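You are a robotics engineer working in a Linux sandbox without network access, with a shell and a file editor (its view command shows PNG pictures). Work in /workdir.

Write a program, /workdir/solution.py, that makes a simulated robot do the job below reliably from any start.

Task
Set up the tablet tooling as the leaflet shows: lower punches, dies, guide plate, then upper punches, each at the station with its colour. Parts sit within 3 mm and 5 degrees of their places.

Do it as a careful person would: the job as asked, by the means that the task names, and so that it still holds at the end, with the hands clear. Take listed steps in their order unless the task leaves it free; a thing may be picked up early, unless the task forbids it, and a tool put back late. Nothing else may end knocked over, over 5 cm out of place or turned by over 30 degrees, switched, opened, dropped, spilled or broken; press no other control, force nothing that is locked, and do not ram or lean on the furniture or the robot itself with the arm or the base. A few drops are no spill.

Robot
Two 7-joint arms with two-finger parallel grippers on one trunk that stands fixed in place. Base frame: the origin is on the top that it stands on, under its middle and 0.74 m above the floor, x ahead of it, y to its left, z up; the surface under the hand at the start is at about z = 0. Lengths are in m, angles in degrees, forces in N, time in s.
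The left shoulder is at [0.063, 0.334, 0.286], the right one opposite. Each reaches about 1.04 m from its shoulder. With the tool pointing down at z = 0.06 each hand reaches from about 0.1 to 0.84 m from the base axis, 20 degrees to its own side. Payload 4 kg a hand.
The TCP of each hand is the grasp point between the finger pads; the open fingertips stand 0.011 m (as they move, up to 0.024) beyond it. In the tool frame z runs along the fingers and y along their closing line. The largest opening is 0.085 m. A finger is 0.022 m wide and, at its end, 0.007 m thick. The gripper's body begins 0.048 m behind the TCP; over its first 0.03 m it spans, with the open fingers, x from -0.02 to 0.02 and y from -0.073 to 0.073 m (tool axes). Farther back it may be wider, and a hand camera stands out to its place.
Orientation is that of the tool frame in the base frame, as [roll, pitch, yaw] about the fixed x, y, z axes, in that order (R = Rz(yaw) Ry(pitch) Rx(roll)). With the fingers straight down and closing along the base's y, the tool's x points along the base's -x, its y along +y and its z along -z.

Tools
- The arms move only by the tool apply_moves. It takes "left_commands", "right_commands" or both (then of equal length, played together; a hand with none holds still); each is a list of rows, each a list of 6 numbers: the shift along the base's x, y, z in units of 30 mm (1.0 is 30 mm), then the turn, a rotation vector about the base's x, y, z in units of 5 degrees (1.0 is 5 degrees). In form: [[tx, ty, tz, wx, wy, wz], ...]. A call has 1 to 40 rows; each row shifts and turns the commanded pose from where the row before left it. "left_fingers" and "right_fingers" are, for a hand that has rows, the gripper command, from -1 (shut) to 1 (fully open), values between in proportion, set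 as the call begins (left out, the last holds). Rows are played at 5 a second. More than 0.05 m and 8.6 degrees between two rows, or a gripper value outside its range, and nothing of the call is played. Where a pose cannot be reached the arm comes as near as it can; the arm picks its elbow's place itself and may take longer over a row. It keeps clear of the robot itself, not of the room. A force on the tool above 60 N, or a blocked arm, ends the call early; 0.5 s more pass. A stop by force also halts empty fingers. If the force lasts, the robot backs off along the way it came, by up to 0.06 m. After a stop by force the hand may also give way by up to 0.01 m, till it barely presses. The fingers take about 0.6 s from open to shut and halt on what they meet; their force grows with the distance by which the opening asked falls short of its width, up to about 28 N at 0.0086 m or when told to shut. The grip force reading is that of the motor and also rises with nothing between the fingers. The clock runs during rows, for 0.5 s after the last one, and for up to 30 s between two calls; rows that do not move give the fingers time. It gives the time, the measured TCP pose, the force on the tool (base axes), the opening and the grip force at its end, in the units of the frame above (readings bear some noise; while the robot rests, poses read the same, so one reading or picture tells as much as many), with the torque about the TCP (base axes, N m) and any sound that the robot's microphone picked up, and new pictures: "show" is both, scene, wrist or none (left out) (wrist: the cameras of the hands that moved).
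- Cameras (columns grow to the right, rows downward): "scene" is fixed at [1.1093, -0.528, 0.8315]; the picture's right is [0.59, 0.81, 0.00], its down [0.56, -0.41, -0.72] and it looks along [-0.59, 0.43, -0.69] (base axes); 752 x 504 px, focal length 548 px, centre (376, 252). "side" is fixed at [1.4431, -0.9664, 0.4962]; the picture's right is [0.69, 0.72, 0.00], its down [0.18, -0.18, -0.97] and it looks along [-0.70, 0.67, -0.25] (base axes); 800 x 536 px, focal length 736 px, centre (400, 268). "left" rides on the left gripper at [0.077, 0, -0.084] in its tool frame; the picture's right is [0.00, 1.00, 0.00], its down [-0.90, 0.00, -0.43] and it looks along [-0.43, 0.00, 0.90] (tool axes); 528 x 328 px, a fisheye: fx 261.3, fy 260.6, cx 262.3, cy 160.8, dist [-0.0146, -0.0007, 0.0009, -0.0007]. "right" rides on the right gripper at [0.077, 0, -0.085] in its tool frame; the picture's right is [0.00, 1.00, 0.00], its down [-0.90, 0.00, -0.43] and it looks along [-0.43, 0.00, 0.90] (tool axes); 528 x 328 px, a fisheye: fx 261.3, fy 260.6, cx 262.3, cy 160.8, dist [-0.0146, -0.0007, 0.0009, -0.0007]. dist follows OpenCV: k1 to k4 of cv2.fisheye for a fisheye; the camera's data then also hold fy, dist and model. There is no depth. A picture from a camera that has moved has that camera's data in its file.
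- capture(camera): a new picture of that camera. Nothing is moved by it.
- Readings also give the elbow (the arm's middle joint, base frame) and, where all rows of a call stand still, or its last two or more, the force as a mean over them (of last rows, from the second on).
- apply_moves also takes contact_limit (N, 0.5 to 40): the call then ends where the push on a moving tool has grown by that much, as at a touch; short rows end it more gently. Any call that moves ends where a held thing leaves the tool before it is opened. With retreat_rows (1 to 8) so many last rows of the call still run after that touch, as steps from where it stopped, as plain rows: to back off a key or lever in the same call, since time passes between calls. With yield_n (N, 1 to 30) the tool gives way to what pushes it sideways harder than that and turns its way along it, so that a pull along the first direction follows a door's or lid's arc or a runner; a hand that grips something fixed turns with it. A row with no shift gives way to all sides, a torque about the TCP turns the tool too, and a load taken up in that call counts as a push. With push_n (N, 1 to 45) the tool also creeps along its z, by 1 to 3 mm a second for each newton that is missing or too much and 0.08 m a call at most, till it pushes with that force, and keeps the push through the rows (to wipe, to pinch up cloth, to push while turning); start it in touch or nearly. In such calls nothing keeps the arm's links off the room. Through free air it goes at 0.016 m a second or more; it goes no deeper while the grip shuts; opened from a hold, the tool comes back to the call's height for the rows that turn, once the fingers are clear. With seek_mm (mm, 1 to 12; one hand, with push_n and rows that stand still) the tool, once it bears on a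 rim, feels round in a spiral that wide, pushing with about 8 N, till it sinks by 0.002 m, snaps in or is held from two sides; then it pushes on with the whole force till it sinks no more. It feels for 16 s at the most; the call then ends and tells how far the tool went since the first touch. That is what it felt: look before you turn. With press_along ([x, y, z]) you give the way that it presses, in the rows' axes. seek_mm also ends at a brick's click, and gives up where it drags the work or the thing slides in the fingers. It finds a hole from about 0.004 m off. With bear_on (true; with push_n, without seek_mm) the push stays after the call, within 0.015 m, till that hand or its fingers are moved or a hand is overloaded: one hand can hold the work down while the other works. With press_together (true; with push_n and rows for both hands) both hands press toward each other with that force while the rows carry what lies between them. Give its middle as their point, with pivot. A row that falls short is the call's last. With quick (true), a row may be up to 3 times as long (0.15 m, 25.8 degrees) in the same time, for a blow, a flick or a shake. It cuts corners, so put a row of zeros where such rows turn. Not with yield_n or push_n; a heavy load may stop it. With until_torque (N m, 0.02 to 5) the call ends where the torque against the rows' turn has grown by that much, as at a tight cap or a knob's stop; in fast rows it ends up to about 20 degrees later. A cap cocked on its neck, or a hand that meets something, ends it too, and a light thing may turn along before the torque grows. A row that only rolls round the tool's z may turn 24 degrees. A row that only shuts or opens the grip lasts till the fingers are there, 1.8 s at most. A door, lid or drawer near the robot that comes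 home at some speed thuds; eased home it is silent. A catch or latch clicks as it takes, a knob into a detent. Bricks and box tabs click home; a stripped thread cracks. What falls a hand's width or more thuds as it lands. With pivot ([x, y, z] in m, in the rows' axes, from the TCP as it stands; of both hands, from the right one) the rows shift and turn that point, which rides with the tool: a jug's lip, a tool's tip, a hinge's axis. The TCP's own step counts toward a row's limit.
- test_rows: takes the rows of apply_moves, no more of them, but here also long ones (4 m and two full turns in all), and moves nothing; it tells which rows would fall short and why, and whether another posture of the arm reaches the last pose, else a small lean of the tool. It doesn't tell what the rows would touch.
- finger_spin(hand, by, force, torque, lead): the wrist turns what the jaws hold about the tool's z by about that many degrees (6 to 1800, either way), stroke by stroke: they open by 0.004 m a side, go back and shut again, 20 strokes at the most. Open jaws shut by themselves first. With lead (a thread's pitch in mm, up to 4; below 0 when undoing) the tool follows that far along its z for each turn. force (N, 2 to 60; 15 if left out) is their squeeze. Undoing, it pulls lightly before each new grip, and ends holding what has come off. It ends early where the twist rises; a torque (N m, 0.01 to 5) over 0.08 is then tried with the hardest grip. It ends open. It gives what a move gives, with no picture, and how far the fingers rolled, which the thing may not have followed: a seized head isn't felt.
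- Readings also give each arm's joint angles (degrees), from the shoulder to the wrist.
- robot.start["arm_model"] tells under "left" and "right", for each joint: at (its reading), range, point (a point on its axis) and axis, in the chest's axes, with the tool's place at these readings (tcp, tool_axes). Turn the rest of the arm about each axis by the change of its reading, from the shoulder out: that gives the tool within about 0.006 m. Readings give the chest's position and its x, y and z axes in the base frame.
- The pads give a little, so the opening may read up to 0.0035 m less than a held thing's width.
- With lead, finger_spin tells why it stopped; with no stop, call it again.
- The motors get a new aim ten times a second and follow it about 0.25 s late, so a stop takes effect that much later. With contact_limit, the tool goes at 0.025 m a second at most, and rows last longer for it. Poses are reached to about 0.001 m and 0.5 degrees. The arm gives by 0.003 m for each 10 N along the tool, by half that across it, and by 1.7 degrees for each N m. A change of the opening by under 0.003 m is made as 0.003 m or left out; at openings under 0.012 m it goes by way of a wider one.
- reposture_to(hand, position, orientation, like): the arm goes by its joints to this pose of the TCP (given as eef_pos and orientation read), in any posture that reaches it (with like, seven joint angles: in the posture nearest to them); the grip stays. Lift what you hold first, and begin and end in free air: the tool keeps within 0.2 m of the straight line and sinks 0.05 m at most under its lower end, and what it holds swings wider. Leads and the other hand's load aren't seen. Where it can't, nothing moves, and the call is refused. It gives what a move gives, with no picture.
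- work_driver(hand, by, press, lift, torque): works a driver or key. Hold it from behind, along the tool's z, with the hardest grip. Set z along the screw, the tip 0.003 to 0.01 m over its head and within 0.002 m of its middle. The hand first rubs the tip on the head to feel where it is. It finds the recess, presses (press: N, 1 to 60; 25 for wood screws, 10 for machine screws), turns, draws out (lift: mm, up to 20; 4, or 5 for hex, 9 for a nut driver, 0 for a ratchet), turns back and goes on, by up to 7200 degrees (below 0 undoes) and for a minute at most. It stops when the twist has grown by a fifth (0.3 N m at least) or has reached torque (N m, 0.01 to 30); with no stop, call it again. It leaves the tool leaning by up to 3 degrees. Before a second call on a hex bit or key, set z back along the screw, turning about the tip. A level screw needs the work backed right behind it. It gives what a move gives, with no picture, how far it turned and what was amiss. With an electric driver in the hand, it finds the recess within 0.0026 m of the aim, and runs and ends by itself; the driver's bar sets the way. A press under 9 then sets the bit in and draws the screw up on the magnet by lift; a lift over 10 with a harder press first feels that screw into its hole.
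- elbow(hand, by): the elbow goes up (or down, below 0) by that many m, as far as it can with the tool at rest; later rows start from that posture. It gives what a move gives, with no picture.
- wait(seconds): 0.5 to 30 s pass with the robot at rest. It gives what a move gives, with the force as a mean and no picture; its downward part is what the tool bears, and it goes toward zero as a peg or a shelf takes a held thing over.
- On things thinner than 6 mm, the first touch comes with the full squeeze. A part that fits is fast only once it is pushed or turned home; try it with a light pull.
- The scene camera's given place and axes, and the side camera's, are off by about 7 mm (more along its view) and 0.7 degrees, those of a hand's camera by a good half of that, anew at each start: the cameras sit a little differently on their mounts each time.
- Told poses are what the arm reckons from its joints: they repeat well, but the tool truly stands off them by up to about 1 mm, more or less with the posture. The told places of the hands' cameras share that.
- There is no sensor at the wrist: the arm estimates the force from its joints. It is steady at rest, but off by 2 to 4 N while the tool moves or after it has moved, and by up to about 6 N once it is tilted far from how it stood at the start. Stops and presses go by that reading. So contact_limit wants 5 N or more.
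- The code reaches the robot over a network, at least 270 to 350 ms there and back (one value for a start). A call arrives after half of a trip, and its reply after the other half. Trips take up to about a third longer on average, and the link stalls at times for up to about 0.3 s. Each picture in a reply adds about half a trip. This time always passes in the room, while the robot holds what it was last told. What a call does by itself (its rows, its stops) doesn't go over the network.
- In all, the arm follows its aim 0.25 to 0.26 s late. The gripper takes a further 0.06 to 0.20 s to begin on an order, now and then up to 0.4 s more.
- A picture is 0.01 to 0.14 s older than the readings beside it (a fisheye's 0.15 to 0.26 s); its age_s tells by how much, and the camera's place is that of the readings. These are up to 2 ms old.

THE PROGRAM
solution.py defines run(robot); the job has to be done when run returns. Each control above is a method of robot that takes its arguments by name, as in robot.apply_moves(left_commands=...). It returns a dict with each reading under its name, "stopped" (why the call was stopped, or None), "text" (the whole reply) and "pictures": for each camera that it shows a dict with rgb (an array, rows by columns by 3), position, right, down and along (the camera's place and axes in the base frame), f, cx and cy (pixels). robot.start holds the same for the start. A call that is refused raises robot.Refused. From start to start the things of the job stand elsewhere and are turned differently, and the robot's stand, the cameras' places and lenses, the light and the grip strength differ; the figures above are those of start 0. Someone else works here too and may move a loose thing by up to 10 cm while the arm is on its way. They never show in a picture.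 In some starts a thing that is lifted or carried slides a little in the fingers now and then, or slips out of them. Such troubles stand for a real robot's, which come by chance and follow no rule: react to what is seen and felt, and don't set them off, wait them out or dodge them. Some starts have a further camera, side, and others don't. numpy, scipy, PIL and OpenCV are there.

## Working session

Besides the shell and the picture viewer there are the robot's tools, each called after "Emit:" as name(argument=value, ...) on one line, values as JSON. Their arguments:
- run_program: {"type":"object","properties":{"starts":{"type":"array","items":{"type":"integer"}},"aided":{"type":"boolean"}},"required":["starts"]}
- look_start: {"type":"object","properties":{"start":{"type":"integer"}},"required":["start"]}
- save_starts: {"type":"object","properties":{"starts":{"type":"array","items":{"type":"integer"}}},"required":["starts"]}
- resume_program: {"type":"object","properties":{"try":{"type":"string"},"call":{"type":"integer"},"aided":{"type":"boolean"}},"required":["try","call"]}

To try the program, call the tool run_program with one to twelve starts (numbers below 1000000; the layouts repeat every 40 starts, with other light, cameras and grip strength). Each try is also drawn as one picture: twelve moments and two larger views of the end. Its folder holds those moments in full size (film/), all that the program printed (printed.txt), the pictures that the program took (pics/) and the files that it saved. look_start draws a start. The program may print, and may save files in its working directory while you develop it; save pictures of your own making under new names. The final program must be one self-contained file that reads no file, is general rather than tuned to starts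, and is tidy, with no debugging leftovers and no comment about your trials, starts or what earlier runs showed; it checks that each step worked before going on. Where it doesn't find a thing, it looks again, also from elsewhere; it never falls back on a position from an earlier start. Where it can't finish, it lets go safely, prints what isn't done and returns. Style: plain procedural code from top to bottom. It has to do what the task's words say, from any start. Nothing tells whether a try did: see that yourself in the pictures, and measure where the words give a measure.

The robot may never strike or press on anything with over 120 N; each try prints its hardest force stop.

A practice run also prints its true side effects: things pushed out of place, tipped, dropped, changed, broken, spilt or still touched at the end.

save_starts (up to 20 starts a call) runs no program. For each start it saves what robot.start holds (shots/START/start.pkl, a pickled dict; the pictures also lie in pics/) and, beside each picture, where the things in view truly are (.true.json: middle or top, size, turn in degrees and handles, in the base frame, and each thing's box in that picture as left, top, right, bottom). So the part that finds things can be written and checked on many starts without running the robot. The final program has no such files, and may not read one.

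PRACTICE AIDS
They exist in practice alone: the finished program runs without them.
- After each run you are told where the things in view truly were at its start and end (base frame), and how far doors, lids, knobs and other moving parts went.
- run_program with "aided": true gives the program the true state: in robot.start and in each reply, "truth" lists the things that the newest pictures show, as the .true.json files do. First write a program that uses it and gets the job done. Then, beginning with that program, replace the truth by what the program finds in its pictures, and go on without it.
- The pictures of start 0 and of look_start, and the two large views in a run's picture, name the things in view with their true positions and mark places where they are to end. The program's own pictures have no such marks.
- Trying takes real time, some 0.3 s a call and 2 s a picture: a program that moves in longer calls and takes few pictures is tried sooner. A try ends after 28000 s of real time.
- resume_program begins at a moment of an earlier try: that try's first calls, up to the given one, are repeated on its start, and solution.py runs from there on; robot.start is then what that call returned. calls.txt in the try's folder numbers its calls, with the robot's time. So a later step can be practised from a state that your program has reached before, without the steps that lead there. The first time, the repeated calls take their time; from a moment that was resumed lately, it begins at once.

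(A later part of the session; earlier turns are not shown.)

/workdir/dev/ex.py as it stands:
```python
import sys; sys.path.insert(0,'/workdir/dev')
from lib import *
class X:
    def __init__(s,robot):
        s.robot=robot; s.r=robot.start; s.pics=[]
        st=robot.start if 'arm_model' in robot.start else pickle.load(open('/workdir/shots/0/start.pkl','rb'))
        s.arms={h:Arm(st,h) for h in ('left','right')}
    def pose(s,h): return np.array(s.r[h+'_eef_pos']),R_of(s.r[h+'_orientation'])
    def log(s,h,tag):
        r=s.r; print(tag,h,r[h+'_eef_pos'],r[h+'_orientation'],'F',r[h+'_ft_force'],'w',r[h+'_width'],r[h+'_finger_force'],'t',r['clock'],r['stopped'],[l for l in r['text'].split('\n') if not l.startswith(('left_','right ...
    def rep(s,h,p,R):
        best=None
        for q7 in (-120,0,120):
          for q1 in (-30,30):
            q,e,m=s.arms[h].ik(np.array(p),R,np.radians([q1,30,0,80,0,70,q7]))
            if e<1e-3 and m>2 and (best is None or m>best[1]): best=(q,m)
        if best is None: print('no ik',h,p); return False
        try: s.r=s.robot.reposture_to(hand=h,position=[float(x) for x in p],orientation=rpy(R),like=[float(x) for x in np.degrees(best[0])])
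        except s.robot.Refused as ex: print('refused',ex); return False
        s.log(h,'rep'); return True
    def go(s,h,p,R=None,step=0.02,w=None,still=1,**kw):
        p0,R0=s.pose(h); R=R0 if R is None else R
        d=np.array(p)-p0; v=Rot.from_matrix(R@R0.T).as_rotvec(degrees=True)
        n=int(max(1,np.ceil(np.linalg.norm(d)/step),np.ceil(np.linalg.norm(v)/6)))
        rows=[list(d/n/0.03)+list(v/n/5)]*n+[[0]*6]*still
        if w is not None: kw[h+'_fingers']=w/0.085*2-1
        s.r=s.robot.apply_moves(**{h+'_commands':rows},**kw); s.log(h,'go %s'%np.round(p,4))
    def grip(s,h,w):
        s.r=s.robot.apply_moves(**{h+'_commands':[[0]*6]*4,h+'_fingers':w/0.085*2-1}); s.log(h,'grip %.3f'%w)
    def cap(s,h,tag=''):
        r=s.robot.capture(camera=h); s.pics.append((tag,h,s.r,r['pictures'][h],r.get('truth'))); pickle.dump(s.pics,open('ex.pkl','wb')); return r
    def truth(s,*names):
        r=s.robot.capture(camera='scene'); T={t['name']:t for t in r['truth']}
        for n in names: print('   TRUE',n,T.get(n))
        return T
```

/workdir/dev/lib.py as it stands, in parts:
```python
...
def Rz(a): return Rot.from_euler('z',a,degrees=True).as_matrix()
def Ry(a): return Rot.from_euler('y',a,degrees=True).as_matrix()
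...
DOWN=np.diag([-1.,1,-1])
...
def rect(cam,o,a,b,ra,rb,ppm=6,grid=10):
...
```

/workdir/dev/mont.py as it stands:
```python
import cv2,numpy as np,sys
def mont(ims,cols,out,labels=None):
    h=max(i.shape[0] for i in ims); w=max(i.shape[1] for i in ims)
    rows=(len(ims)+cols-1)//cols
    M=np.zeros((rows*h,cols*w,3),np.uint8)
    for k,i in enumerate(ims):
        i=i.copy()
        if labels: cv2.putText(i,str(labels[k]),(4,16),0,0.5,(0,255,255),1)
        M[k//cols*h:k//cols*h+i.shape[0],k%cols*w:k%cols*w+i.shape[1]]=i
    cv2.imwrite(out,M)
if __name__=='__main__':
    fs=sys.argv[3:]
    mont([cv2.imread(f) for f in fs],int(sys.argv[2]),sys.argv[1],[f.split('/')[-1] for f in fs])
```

View /workdir/v/a.png

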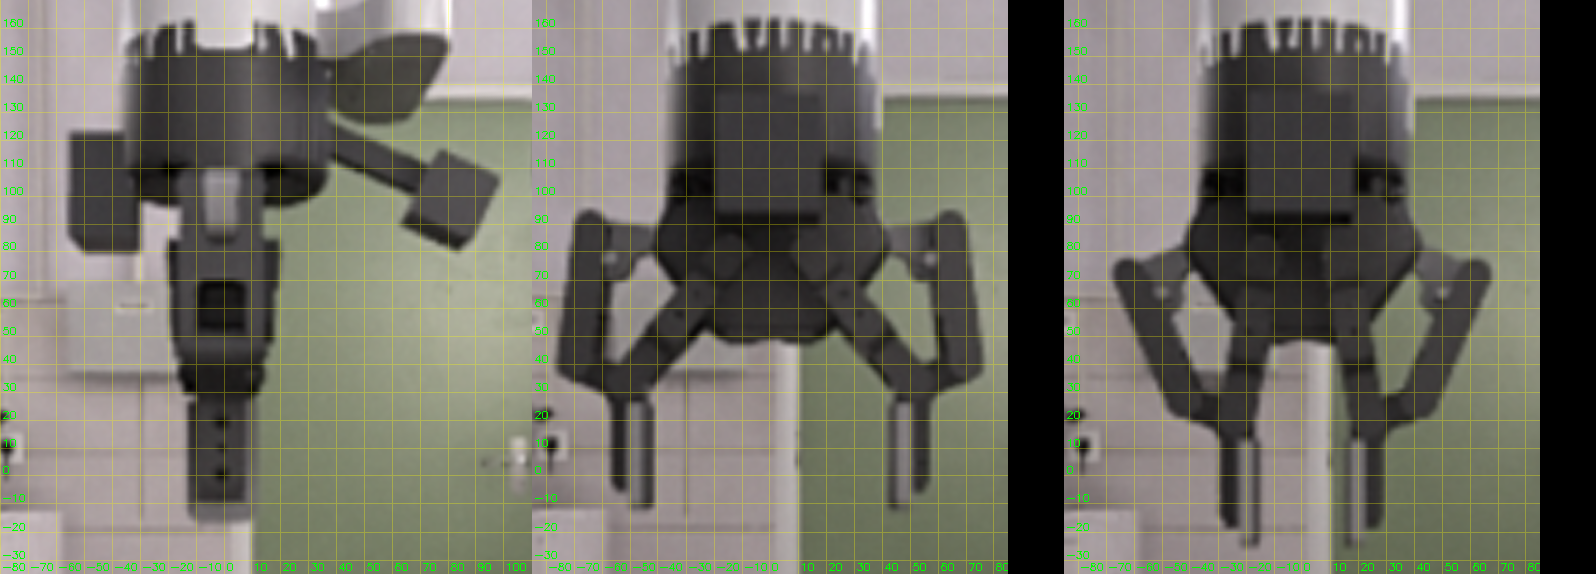

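```bash
cd /workdir
python3 - <<'E'
import re
s=open('/workdir/dev/ex.py').read()
s=s.replace("s.robot=robot;","s.cmd={}; s.robot=robot;")
s=s.replace("s.log(h,'rep'); return True","s.cmd[h]=(np.array(p,float),R); s.log(h,'rep'); return True")
s=s.replace("p0,R0=s.pose(h); R=","p0,R0=s.cmd.get(h) or s.pose(h); R=")
s=s.replace("s.log(h,'go %s'%np.round(p,4))","s.log(h,'go %s'%np.round(p,4)); s.cmd[h]=s.pose(h) if s.r['stopped'] else (np.array(p,float),R)")
s=s.replace("not l.startswith((","not l.startswith(('left joints','right joints',")
s=s.replace("print('   TRUE',n,T.get(n))","print('   TRUE',n,[T[n][k] for k in ('centre','yaw','tilt','foot_top_z')] if n in T else None)")
open('/workdir/dev/ex.py','w').write(s)
E
cat > solution.py <<'E'
import sys; sys.path.insert(0,'/workdir/dev')
from ex import *
def frame(z,xx):
    z=np.array(z,float); z/=np.linalg.norm(z); xx=np.array(xx,float); xx-=z*(xx@z); xx/=np.linalg.norm(xx); return np.stack([xx,np.cross(z,xx),z],1)
def run(robot):
    x=X(robot); T=x.truth()
    hc=np.array([0.515,-0.025,0.089])
    st={c:hc+0.038*np.array([np.cos(a),np.sin(a),0]) for c,a in zip(('yellow','green','blue','red'),np.radians([45,135,225,315]))}
    # red lower: hand-over
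    n='red lower punch'; u=np.array([np.cos(np.radians(5)),np.sin(np.radians(5)),0]); p=np.array(T[n]['centre'])-0.005*u
    h='right'; R=frame([0,0,-1],-u) 
    if not x.rep(h,[p[0],p[1],0.2],R): R=frame([0,0,-1],u); x.rep(h,[p[0],p[1],0.2],R)
    x.go(h,[p[0],p[1],0.06],R,w=0.04); x.cap(h,'pre'); x.go(h,[p[0],p[1],0.0265],R); x.grip(h,0); x.go(h,[p[0],p[1],0.25],R); x.cap(h,'held')
    sg=np.sign(R[:,0]@u); print('sg',sg)
    a=np.array([0.5,0.866,0]); Rg=frame(a,[0,0,sg]); H=np.array([0.56,0.0,0.28])
    x.rep(h,H-0.0145*a,Rg); x.truth(n); x.cap(h,'horiz')
    Rr=frame([0,0,-1],[0.866,-0.5,0]) if sg<0 else frame([0,0,-1],a)
    x.rep('left',H+[0,0,0.12],Rr); x.grip('left',0.03); x.cap('left','ho pre'); x.go('left',H+[0,0,0.04-0.015+0.024],Rr); x.cap('left','ho at'); robot.capture(camera='side'); x.grip('left',0); x.truth(n)
    x.grip(h,0.04); x.go(h,H-0.08*a,Rg); x.truth(n); x.cap('left','ho held'); x.cap(h,'ho held')
    x.rep(h,[0.5,-0.35,0.3],Rz(180)@DOWN)
    h='left'; c='red'; R=Rz(135)@DOWN
    x.rep(h,[*st[c][:2],0.25],R); x.go(h,[*st[c][:2],0.18],R); x.cap(h,'over'); x.truth(n)
    x.go(h,[*st[c][:2],0.089+0.024+0.002],R,step=0.005,contact_limit=8); x.truth(n)
    x.grip(h,0.022); x.go(h,[*st[c][:2],0.25],R); x.cap(h,'done'); x.truth(n)
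    # plate
    n='punch guide plate'; p=np.array(T[n]['centre']); R=Rz(180-3)@DOWN
    x.rep(h,[p[0],p[1],0.25],R); x.go(h,[p[0],p[1],0.1],R,w=0.05); x.cap(h,'pre'); x.go(h,[p[0],p[1],0.047-0.018+0.024],R); x.grip(h,0); x.go(h,[p[0],p[1],0.3],R); x.cap(h,'held'); x.truth(n)
    x.rep(h,[0.56,0.1,0.36],Rz(90)@Ry(-30)@DOWN)
    x.rep('right',[0.56,-0.06,0.30],frame([0,1,0],[0,0,-1])); x.cap('right','under'); x.cap(h,'held')
    x.rep('right',[0.5,-0.35,0.3],Rz(180)@DOWN)
    R=Rz(180)@DOWN
    x.rep(h,[hc[0],hc[1],0.26],R); x.go(h,[hc[0],hc[1],0.2],R); x.cap(h,'over'); x.truth(n)
    x.go(h,[hc[0],hc[1],0.15],R,step=0.004,contact_limit=8); x.truth(n)
    x.grip(h,0.045); x.go(h,[hc[0],hc[1],0.28],R); x.cap(h,'done'); x.truth(n)
    for c,yw in (('blue',135),('green',135)):
        n=c+' upper punch'; p=np.array(T[n]['centre']); R=Rz(180)@DOWN
        x.rep(h,[p[0],p[1],0.28],R); x.go(h,[p[0],p[1],0.15],R,w=0.04); x.cap(h,'pre'); x.go(h,[p[0],p[1],0.104-0.018+0.024],R); x.grip(h,0); x.go(h,[p[0],p[1],0.3],R); x.cap(h,'held'); x.truth(n)
        R=Rz(225 if c=='blue' else 135)@DOWN
        x.rep(h,[*st[c][:2],0.3],R); x.go(h,[*st[c][:2],0.25],R); x.cap(h,'over'); x.truth(n)
        x.go(h,[*st[c][:2],0.17],R,step=0.005,contact_limit=8); x.truth(n)
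        x.grip(h,0.04); x.go(h,[*st[c][:2],0.3],R); x.cap(h,'done'); x.truth(n)
    x.rep(h,[0.4,0.4,0.3],Rz(180)@DOWN)
    x.rep('right',[0.515,-0.15,0.15],frame([0,0.8,-0.35],[0,0,1])); x.cap('right','side')
E
```

```text
(no output)
```

Emit:
resume_program(try="runs/005_start0", call=112, aided=true)

```text
start 0: the program ran to its end; ended at 392 s after 95 calls; force stops 0; side effects: none; picture: runs/006_start0/film.png
truly, at the start (base frame, m): red lower punch middle [0.712, -0.312, 0.01], turned 95.0 degrees; red die middle [0.54, -0.269, 0.02], turned 164.0 degrees; red upper punch middle [0.538, 0.343, 0.019], turned -38.0 degrees; yellow lower punch middle [0.665, -0.184, 0.044], turned -98.0 degrees; yellow die middle [0.507, -0.414, 0.017], turned -80.0 degrees; yellow upper punch middle [0.432, 0.222, 0.057], turned 162.0 degrees; green lower punch middle [0.605, -0.435, 0.035], turned -24.0 degrees; green die middle [0.452, -0.165, 0.02], turned 165.0 degrees; green upper punch middle [0.462, 0.089, 0.057], turned 108.0 degrees; blue lower punch middle [0.657, -0.236, 0.044], turned 165.0 degrees; blue die middle [0.543, -0.322, 0.02], turned -63.0 degrees; blue upper punch middle [0.475, 0.255, 0.057], turned 90.0 degrees; punch guide plate middle [0.579, 0.205, 0.028], turned -93.0 degrees; tooling leaflet middle [0.25, -0.069, 0.133], turned 95.0 degrees; tooling head middle [0.515, -0.025, 0.074], turned 90.0 degrees; tooling kit board middle [0.535, -0.025, 0.028], turned 90.0 degrees
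truly, at the end (base frame, m): red lower punch middle [0.63, -0.033, 0.019], turned 150.0 degrees; red die middle [0.54, -0.269, 0.02], turned 164.0 degrees; red upper punch middle [0.538, 0.343, 0.019], turned -38.0 degrees; yellow lower punch middle [0.664, -0.186, 0.044], turned -102.0 degrees; yellow die middle [0.507, -0.414, 0.017], turned -80.0 degrees; yellow upper punch middle [0.432, 0.222, 0.057], turned 162.0 degrees; green upper punch middle [0.488, 0.002, 0.138], turned 63.0 degrees; blue lower punch middle [0.488, -0.052, 0.056], turned -148.0 degrees; blue die middle [0.488, -0.052, 0.086], turned 24.0 degrees; blue upper punch middle [0.488, -0.052, 0.138], turned 135.0 degrees; punch guide plate middle [0.515, -0.025, 0.146], turned -90.0 degrees; tooling head middle [0.515, -0.025, 0.074], turned 90.0 degrees; tooling kit board middle [0.535, -0.025, 0.028], turned 90.0 degrees; tooling leaflet middle [0.25, -0.069, 0.133], turned 95.0 degrees; basket guide plate middle [0.413, -0.126, -0.269], turned 90.0 degrees; basket disc middle [0.438, -0.026, -0.274], turned 90.0 degrees
): the force on the tool changed by as much as was asked; the commanded pose now lies on the row's line, as far along as the tool got"]
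   TRUE blue upper punch [[0.488, -0.052, 0.139], 135.0, 0, [0.091, 0.186]]
grip 0.040 left [0.4882, -0.0523, 0.1918] [-179.9, 0.0, 45.0] F [-0.5, -0.9, 1.3] w 0.04 0.1 t 345.7 None []
go [ 0.4881 -0.0519  0.3   ] left [0.4879, -0.0514, 0.2998] [179.9, 0.0, 45.0] F [1.4, -0.7, 1.9] w 0.0396 0.1 t 348.0 None []
   TRUE blue upper punch [[0.488, -0.052, 0.138], 135.0, 0, [0.091, 0.186]]
rep left [0.4618, 0.089, 0.2805] [179.8, 0.0, 0.1] F [0.4, -0.3, 0.4] w 0.04 0.1 t 353.0 None []
go [0.462 0.089 0.15 ] left [0.4616, 0.0895, 0.1495] [179.9, 0.0, 0.1] F [-0.3, 1.6, 3.0] w 0.04 0.0 t 355.4 None []
go [0.462 0.089 0.11 ] left [0.4617, 0.0894, 0.1095] [179.9, 0.0, 0.1] F [1.2, -1.6, 2.2] w 0.04 0.1 t 357.6 None []
grip 0.000 left [0.4619, 0.0894, 0.1099] [179.9, 0.0, 0.1] F [0.9, -1.9, 2.6] w 0.0248 27.4 t 359.7 None []
go [0.462 0.089 0.3  ] left [0.462, 0.0891, 0.2996] [179.8, 0.0, 0.1] F [-0.7, 0.2, -0.7] w 0.0248 27.7 t 362.8 None []
   TRUE green upper punch [[0.462, 0.089, 0.247], 108.0, 0, [0.199, 0.294]]
rep left [0.4885, 0.0016, 0.3] [-179.9, 0.1, -45.0] F [0.6, 0.2, -3.1] w 0.0248 28.2 t 366.9 None []
go [0.4881 0.0019 0.25  ] left [0.4879, 0.0015, 0.2497] [-179.9, 0.1, -44.9] F [1.1, -0.6, -0.4] w 0.0248 27.8 t 368.5 None []
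   TRUE green upper punch [[0.488, 0.002, 0.197], 63.0, 0, [0.149, 0.244]]
go [0.4881 0.0019 0.17  ] left [0.4883, 0.0012, 0.1917] [-179.9, 0.1, -44.9] F [0.8, -2.3, -0.9] w 0.0248 27.5 t 373.3 stopped in row 14 (left hand): the force on the tool changed by as much as was asked; the commanded pose now lies on the row's line, as far along as the tool got ["stopped in row 14 (left hand): the force on the tool changed by as much as was asked; the commanded pose now lies on the row's line, as far along as the tool got"]
   TRUE green upper punch [[0.488, 0.002, 0.139], 63.0, 1, [0.091, 0.186]]
grip 0.040 left [0.4882, 0.0013, 0.1917] [-179.9, 0.1, -44.9] F [1.1, -2.6, -0.8] w 0.0396 0.1 t 375.9 None []
go [0.4881 0.0019 0.3   ] left [0.4883, 0.0023, 0.3001] [-179.9, 0.1, -44.9] F [-0.8, 0.4, 0.0] w 0.0396 0.1 t 378.1 None []
   TRUE green upper punch [[0.488, 0.002, 0.138], 63.0, 0, [0.091, 0.186]]
rep left [0.3999, 0.4003, 0.3004] [180.0, -0.2, 0.1] F [1.5, -1.4, 0.2] w 0.0396 0.1 t 382.5 None []
rep right [0.5152, -0.15, 0.1503] [-179.8, -66.3, 89.8] F [-1.0, -0.3, -2.5] w 0.04 0.2 t 391.3 None []
```

```bash
cd /workdir; sed -e 's/\[".*//' runs/006_start0/printed.txt | cut -c1-200 | sed -n '1,52p'; python3 - <<'E'
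import sys; sys.path.insert(0,'/workdir/dev')
from mont import *; import pickle,glob
P=pickle.load(open('/workdir/runs/006_start0/ex.pkl','rb'))
print([(i,p[0]) for i,p in enumerate(P)])
sel=[1,3,4,5,6,7,10,11,13,16,18,len(P)-1]
ims=[cv2.resize(P[i][3]['rgb'][40:,114:414,::-1],None,fx=1.2,fy=1.2,interpolation=cv2.INTER_CUBIC) for i in sel]
mont(ims,4,'/workdir/v/a.png',[f'{i} {P[i][0]}' for i in sel])
E
```

```text
no ik right [np.float64(0.7070190265095413), np.float64(-0.3124357787137383), 0.2]
rep right [0.7066, -0.3126, 0.1996] [-179.9, 0.0, 4.9] F [-0.2, 1.8, -1.0] w 0.0404 0.1 t 211.5 None []
go [ 0.707  -0.3124  0.06  ] right [0.7068, -0.3126, 0.0602] [-179.9, -0.1, 4.9] F [0.8, -0.3, -1.0] w 0.0404 0.0 t 214.2 None []
go [ 0.707  -0.3124  0.0265] right [0.7072, -0.312, 0.026] [-179.9, 0.0, 4.9] F [-0.8, 1.5, 0.2] w 0.0404 0.2 t 216.1 None []
grip 0.000 right [0.7071, -0.312, 0.026] [-179.9, -0.1, 4.9] F [-0.7, 1.7, 0.0] w 0.0188 27.7 t 218.2 None []
go [ 0.707  -0.3124  0.25  ] right [0.7064, -0.3124, 0.2496] [-179.9, 0.0, 4.9] F [1.5, 1.0, -0.7] w 0.0188 28.2 t 221.6 None []
sg 1.0
solution.py:16: UserWarning: Gimbal lock detected. Setting third angle to zero since it is not possible to uniquely determine all angles.
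  x.rep(h,H-0.0145*a,Rg); x.truth(n); x.cap(h,'horiz')
rep right [0.5528, -0.0128, 0.2801] [135.3, -89.9, 104.7] F [-0.1, 3.1, -0.6] w 0.0184 27.8 t 232.2 None []
   TRUE red lower punch [[0.562, 0.003, 0.282], -177.0, 2, [0.247, 0.318]]
no ik left [0.56 0.   0.4 ]
grip 0.030 left [0.3499, 0.3998, 0.3497] [179.8, -0.1, 0.3] F [-0.3, -0.7, 0.7] w 0.03 0.1 t 235.3 None []
go [0.56  0.    0.329] left [0.5599, 0.0048, 0.3274] [-179.4, -0.7, 60.5] F [-2.2, 11.7, -1.1] w 0.0312 0.0 t 241.4 None []
grip 0.000 left [0.5581, 0.0022, 0.3306] [-179.6, -0.2, 60.2] F [-4.2, 8.0, 3.8] w 0.0 22.6 t 244.7 None []
   TRUE red lower punch [[0.565, -0.005, 0.279], -174.0, 14, [0.242, 0.316]]
grip 0.040 right [0.5527, -0.0124, 0.2805] [171.4, -89.8, 68.7] F [-0.6, 2.0, -0.4] w 0.04 0.1 t 247.2 None ['heard: thud']
go [ 0.52   -0.0693  0.28  ] right [0.5195, -0.0692, 0.2802] [167.6, -89.9, 72.5] F [0.1, 3.4, 0.2] w 0.04 0.0 t 249.1 None []
   TRUE red lower punch [[0.564, -0.051, 0.098], -160.0, 90, [0.087, 0.11]]
rep right [0.4999, -0.3496, 0.3001] [-179.8, -0.1, 0.1] F [0.0, 0.4, -0.2] w 0.04 0.1 t 260.2 None []
rep left [0.5422, -0.052, 0.25] [-179.9, 0.1, -45.2] F [0.2, 0.6, 0.4] w 0.0 22.7 t 266.4 None []
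go [ 0.5419 -0.0519  0.18  ] left [0.5421, -0.0516, 0.1796] [-179.9, 0.1, -45.2] F [0.5, -0.3, 1.4] w 0.0 22.1 t 268.2 None []
   TRUE red lower punch [[0.564, -0.051, 0.098], -160.0, 90, [0.087, 0.11]]
go [ 0.5419 -0.0519  0.115 ] left [0.5419, -0.0518, 0.1147] [-179.9, 0.1, -45.2] F [-0.6, 0.7, 0.4] w 0.0 23.3 t 272.9 None []
   TRUE red lower punch [[0.566, -0.051, 0.098], -159.0, 90, [0.087, 0.109]]
grip 0.022 left [0.5419, -0.0518, 0.1147] [-179.9, 0.1, -45.2] F [0.4, 0.9, 0.9] w 0.022 0.1 t 275.5 None []
go [ 0.5419 -0.0519  0.25  ] left [0.5417, -0.0521, 0.2504] [-179.9, 0.0, -45.2] F [0.2, -0.4, 0.2] w 0.022 0.0 t 277.9 None []
   TRUE red lower punch [[0.63, -0.033, 0.019], 150.0, 90, [0.006, 0.031]]
rep left [0.5787, 0.2057, 0.2495] [179.9, 0.1, -3.0] F [0.3, 0.3, 0.9] w 0.022 0.2 t 281.2 None []
go [0.579 0.205 0.1  ] left [0.5789, 0.2051, 0.0991] [-179.9, 0.0, -3.0] F [-1.6, 0.7, 0.8] w 0.05 0.1 t 283.8 None []
go [0.579 0.205 0.053] left [0.5791, 0.2051, 0.0525] [-179.9, 0.0, -3.0] F [0.2, -0.1, 0.5] w 0.05 0.1 t 286.0 None []
grip 0.000 left [0.5794, 0.2049, 0.0528] [-180.0, -0.1, -3.0] F [1.2, -1.2, -0.3] w 0.032 28.0 t 288.0 None []
go [0.579 0.205 0.3  ] left [0.5786, 0.2048, 0.2994] [-179.9, 0.0, -3.0] F [2.1, 0.2, -3.5] w 0.032 27.7 t 291.6 None []
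   TRUE punch guide plate [[0.578, 0.205, 0.274], -93.0, 0, [0.255, 0.293]]
no ik left [0.56, 0.1, 0.36]
solution.py:29: UserWarning: Gimbal lock detected. Setting third angle to zero since it is not possible to uniquely determine all angles.
  x.rep('right',[0.56,-0.06,0.30],frame([0,1,0],[0,0,-1])); x.cap('right','under'); x.cap(h,'held')
rep right [0.5601, -0.0605, 0.2999] [-55.3, 90.0, 34.8] F [-1.0, 4.8, 2.7] w 0.04 0.2 t 298.4 None []
rep right [0.4998, -0.3498, 0.2998] [-179.9, -0.2, 0.1] F [2.3, 2.1, -0.1] w 0.04 0.0 t 304.8 None []
rep left [0.5146, -0.0256, 0.2601] [-179.9, -0.1, 0.1] F [1.6, -0.1, -5.2] w 0.032 27.4 t 307.4 None []
go [ 0.515 -0.025  0.2  ] left [0.515, -0.0253, 0.1995] [-179.9, -0.1, 0.1] F [0.1, -0.3, -3.8] w 0.032 27.9 t 309.0 None []
   TRUE punch guide plate [[0.515, -0.025, 0.175], -90.0, 0, [0.156, 0.194]]
go [ 0.515 -0.025  0.15 ] left [0.5151, -0.0252, 0.1707] [-179.9, -0.1, 0.1] F [1.7, -0.1, -0.6] w 0.032 27.7 t 312.9 stopped in row 10 (left hand): the force on the tool changed by as much as was ask
   TRUE punch guide plate [[0.515, -0.025, 0.146], -90.0, 0, [0.127, 0.165]]
grip 0.045 left [0.5151, -0.0252, 0.1706] [-179.9, -0.1, 0.1] F [2.1, -0.2, 0.0] w 0.0452 0.0 t 315.3 None []
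go [ 0.515 -0.025  0.28 ] left [0.5149, -0.025, 0.2798] [-179.9, -0.1, 0.1] F [0.0, -0.1, -1.2] w 0.0452 0.1 t 317.5 None []
   TRUE punch guide plate [[0.515, -0.025, 0.146], -90.0, 0, [0.127, 0.165]]
rep left [0.4745, 0.2553, 0.2798] [179.9, 0.1, 0.0] F [1.1, 0.0, -0.6] w 0.0452 0.1 t 321.3 None []
go [0.475 0.255 0.15 ] left [0.4751, 0.2551, 0.1498] [179.9, 0.1, 0.0] F [-0.4, -0.3, 0.7] w 0.0404 0.1 t 323.7 None []
go [0.475 0.255 0.11 ] left [0.4753, 0.2551, 0.1099] [179.9, 0.1, 0.0] F [0.2, 0.2, 1.4] w 0.0404 0.0 t 325.9 None []
grip 0.000 left [0.4752, 0.2552, 0.1097] [180.0, 0.1, 0.0] F [0.0, 0.0, 1.4] w 0.0248 27.5 t 327.8 None []
go [0.475 0.255 0.3  ] left [0.4746, 0.2548, 0.2999] [180.0, 0.1, 0.0] F [-0.5, 1.2, -1.0] w 0.0248 27.8 t 330.8 None []
[(0, 'pre'), (1, 'held'), (2, 'horiz'), (3, 'ho pre'), (4, 'ho at'), (5, 'ho held'), (6, 'ho held'), (7, 'over'), (8, 'done'), (9, 'pre'), (10, 'held'), (11, 'under'), (12, 'held'), (13, 'over'), (14, 'done'), (15, 'pre'), (16, 'held'), (17, 'over'), (18, 'done'), (19, 'pre'), (20, 'held'), (21, 'over'), (22, 'done'), (23, 'side')]
```

View /workdir/v/a.png

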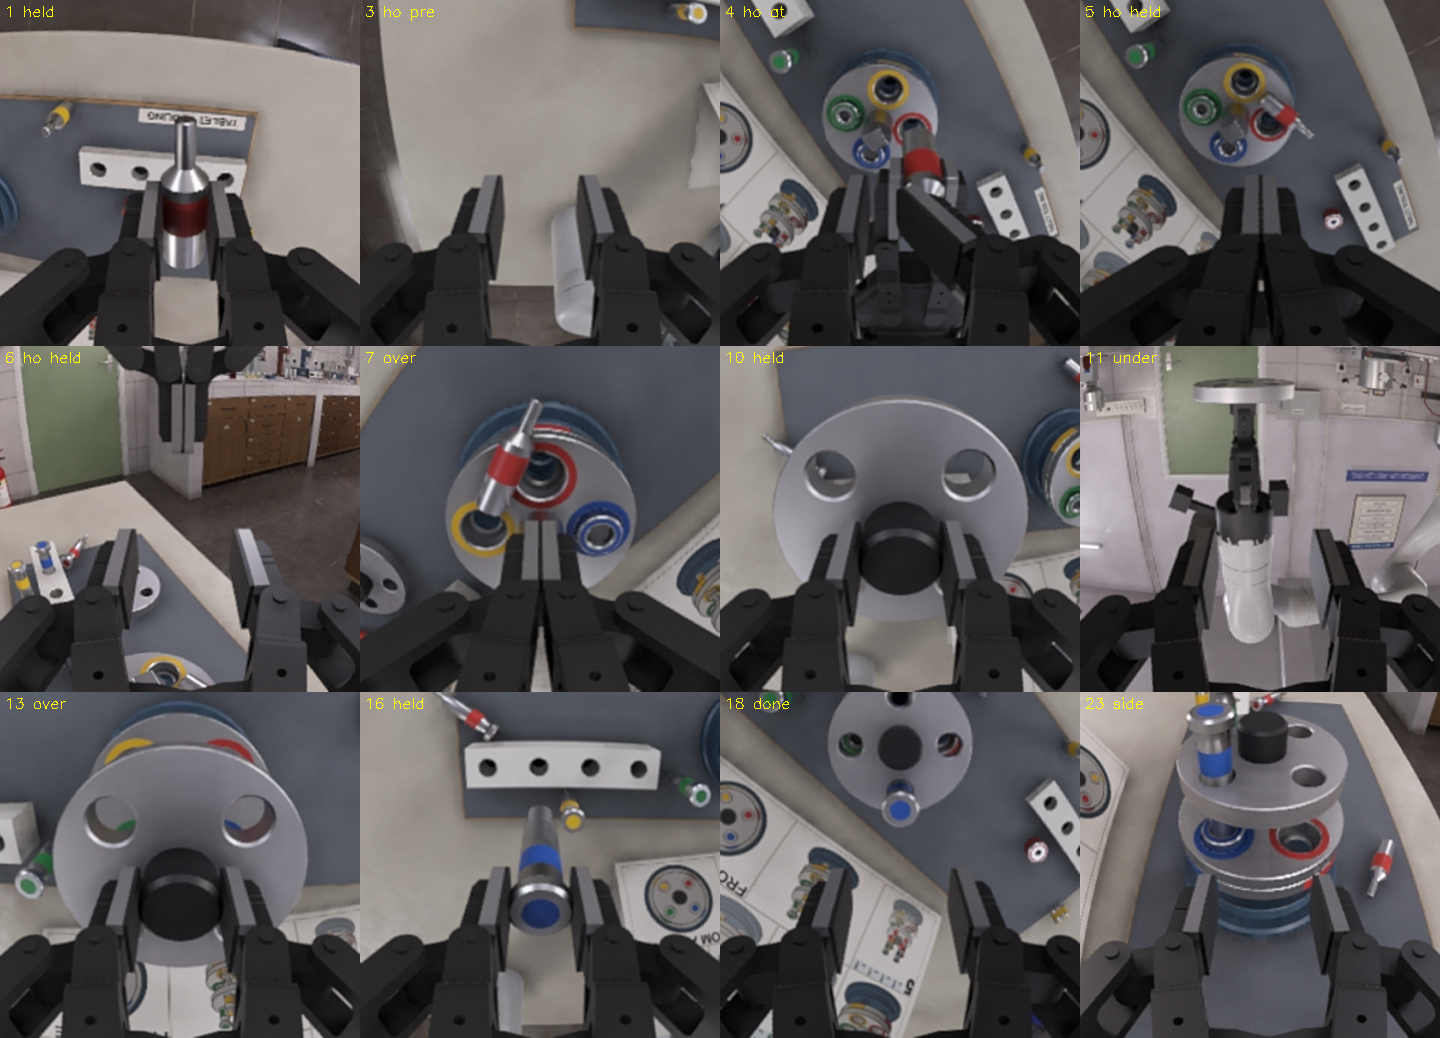

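```bash
cd /workdir
python3 - <<'E'
import sys; sys.path.insert(0,'/workdir/dev')
from lib import *; from mont import *
import json,glob
ims=[]
for s in range(40):
    st=pickle.load(open(f'/workdir/shots/{s}/start.pkl','rb'))
    T={}
    for f in glob.glob(f'/workdir/shots/{s}/pics/*.true.json'):
        for t in json.load(open(f))['things']: T[t['name']]=t
    h=T['tooling head']; a=np.radians(h['yaw']-90); 
    ex=np.array([np.cos(a),np.sin(a),0]); ey=np.array([-np.sin(a),np.cos(a),0])
    ims.append(rect(st['pictures']['left'],[*h['centre'][:2],0.089],ey,-ex,(-90,90),(-90,90),1.0,1000))
    l=T['tooling leaflet']; d=np.array(l['centre'])-h['centre']; b=np.radians(l['yaw']-h['yaw'])
    fx=d@ex+0.0965*np.cos(b)+0.21*abs(np.sin(b))
    print(s,'leaf',round(d@ex,3),round(d@ey,3),l['yaw']-h['yaw'],'front',round(fx,3), 'f',st['pictures']['left']['f'],st['pictures']['left']['rgb'].shape[:2],st['pictures']['scene']['rgb'].shape[:2],end=' | ' if s%2==0 else '\n')
mont(ims,8,'/workdir/v/a.png',list(range(40)))
E
```

```text
0 leaf -0.265 -0.044 5.0 front -0.151 f 261.3 (328, 528) (504, 752) | 1 leaf -0.286 -0.084 -1.0 front -0.186 f 261.3 (328, 528) (504, 752)
2 leaf -0.323 0.03 1.0 front -0.223 f 261.3 (328, 528) (504, 752) | 3 leaf -0.325 0.058 -20.0 front -0.162 f 261.3 (328, 528) (504, 752)
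4 leaf -0.321 -0.09 -7.0 front -0.2 f 261.3 (328, 528) (504, 752) | 5 leaf -0.312 -0.071 16.0 front -0.161 f 261.3 (328, 528) (504, 752)
6 leaf -0.32 0.084 -11.0 front -0.185 f 261.3 (328, 528) (504, 752) | 7 leaf -0.318 0.037 11.0 front -0.183 f 261.3 (328, 528) (504, 752)
8 leaf -0.299 0.11 16.0 front -0.148 f 261.3 (328, 528) (504, 752) | 9 leaf -0.311 -0.067 -19.0 front -0.151 f 261.3 (328, 528) (504, 752)
10 leaf -0.315 0.073 17.0 front -0.161 f 261.3 (328, 528) (504, 752) | 11 leaf -0.277 0.023 -8.0 front -0.152 f 261.3 (328, 528) (504, 752)
12 leaf -0.316 -0.08 11.0 front -0.181 f 261.3 (328, 528) (504, 752) | 13 leaf -0.299 0.077 -6.0 front -0.181 f 261.3 (328, 528) (504, 752)
14 leaf -0.315 0.095 -7.0 front -0.194 f 261.3 (328, 528) (504, 752) | 15 leaf -0.304 0.044 8.0 front -0.179 f 261.3 (328, 528) (504, 752)
16 leaf -0.321 -0.029 16.0 front -0.17 f 261.3 (328, 528) (504, 752) | 17 leaf -0.3 -0.034 8.0 front -0.175 f 261.3 (328, 528) (504, 752)
18 leaf -0.289 -0.055 13.0 front -0.148 f 261.3 (328, 528) (504, 752) | 19 leaf -0.25 0.063 5.0 front -0.136 f 261.3 (328, 528) (504, 752)
20 leaf -0.286 -0.104 -7.0 front -0.165 f 261.3 (328, 528) (504, 752) | 21 leaf -0.286 -0.084 9.0 front -0.158 f 261.3 (328, 528) (504, 752)
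22 leaf -0.253 0.035 3.0 front -0.146 f 261.3 (328, 528) (504, 752) | 23 leaf -0.252 0.112 -4.0 front -0.141 f 261.3 (328, 528) (504, 752)
24 leaf -0.292 -0.036 -16.0 front -0.141 f 261.3 (328, 528) (504, 752) | 25 leaf -0.269 -0.025 4.0 front -0.158 f 261.3 (328, 528) (504, 752)
26 leaf -0.284 -0.068 -9.0 front -0.156 f 261.3 (328, 528) (504, 752) | 27 leaf -0.323 0.012 20.0 front -0.161 f 261.3 (328, 528) (504, 752)
28 leaf -0.327 0.063 -14.0 front -0.183 f 261.3 (328, 528) (504, 752) | 29 leaf -0.261 -0.042 3.0 front -0.154 f 261.3 (328, 528) (504, 752)
30 leaf -0.295 -0.13 -1.0 front -0.195 f 261.3 (328, 528) (504, 752) | 31 leaf -0.321 -0.025 17.0 front -0.167 f 261.3 (328, 528) (504, 752)
32 leaf -0.259 0.057 -6.0 front -0.141 f 261.3 (328, 528) (504, 752) | 33 leaf -0.305 -0.028 -9.0 front -0.177 f 261.3 (328, 528) (504, 752)
34 leaf -0.323 -0.014 -9.0 front -0.195 f 261.3 (328, 528) (504, 752) | 35 leaf -0.265 0.133 3.0 front -0.158 f 261.3 (328, 528) (504, 752)
36 leaf -0.321 -0.087 12.0 front -0.183 f 261.3 (328, 528) (504, 752) | 37 leaf -0.269 -0.074 9.0 front -0.141 f 261.3 (328, 528) (504, 752)
38 leaf -0.307 -0.095 9.0 front -0.179 f 261.3 (328, 528) (504, 752) | 39 leaf -0.312 0.008 -6.0 front -0.194 f 261.3 (328, 528) (504, 752)
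```

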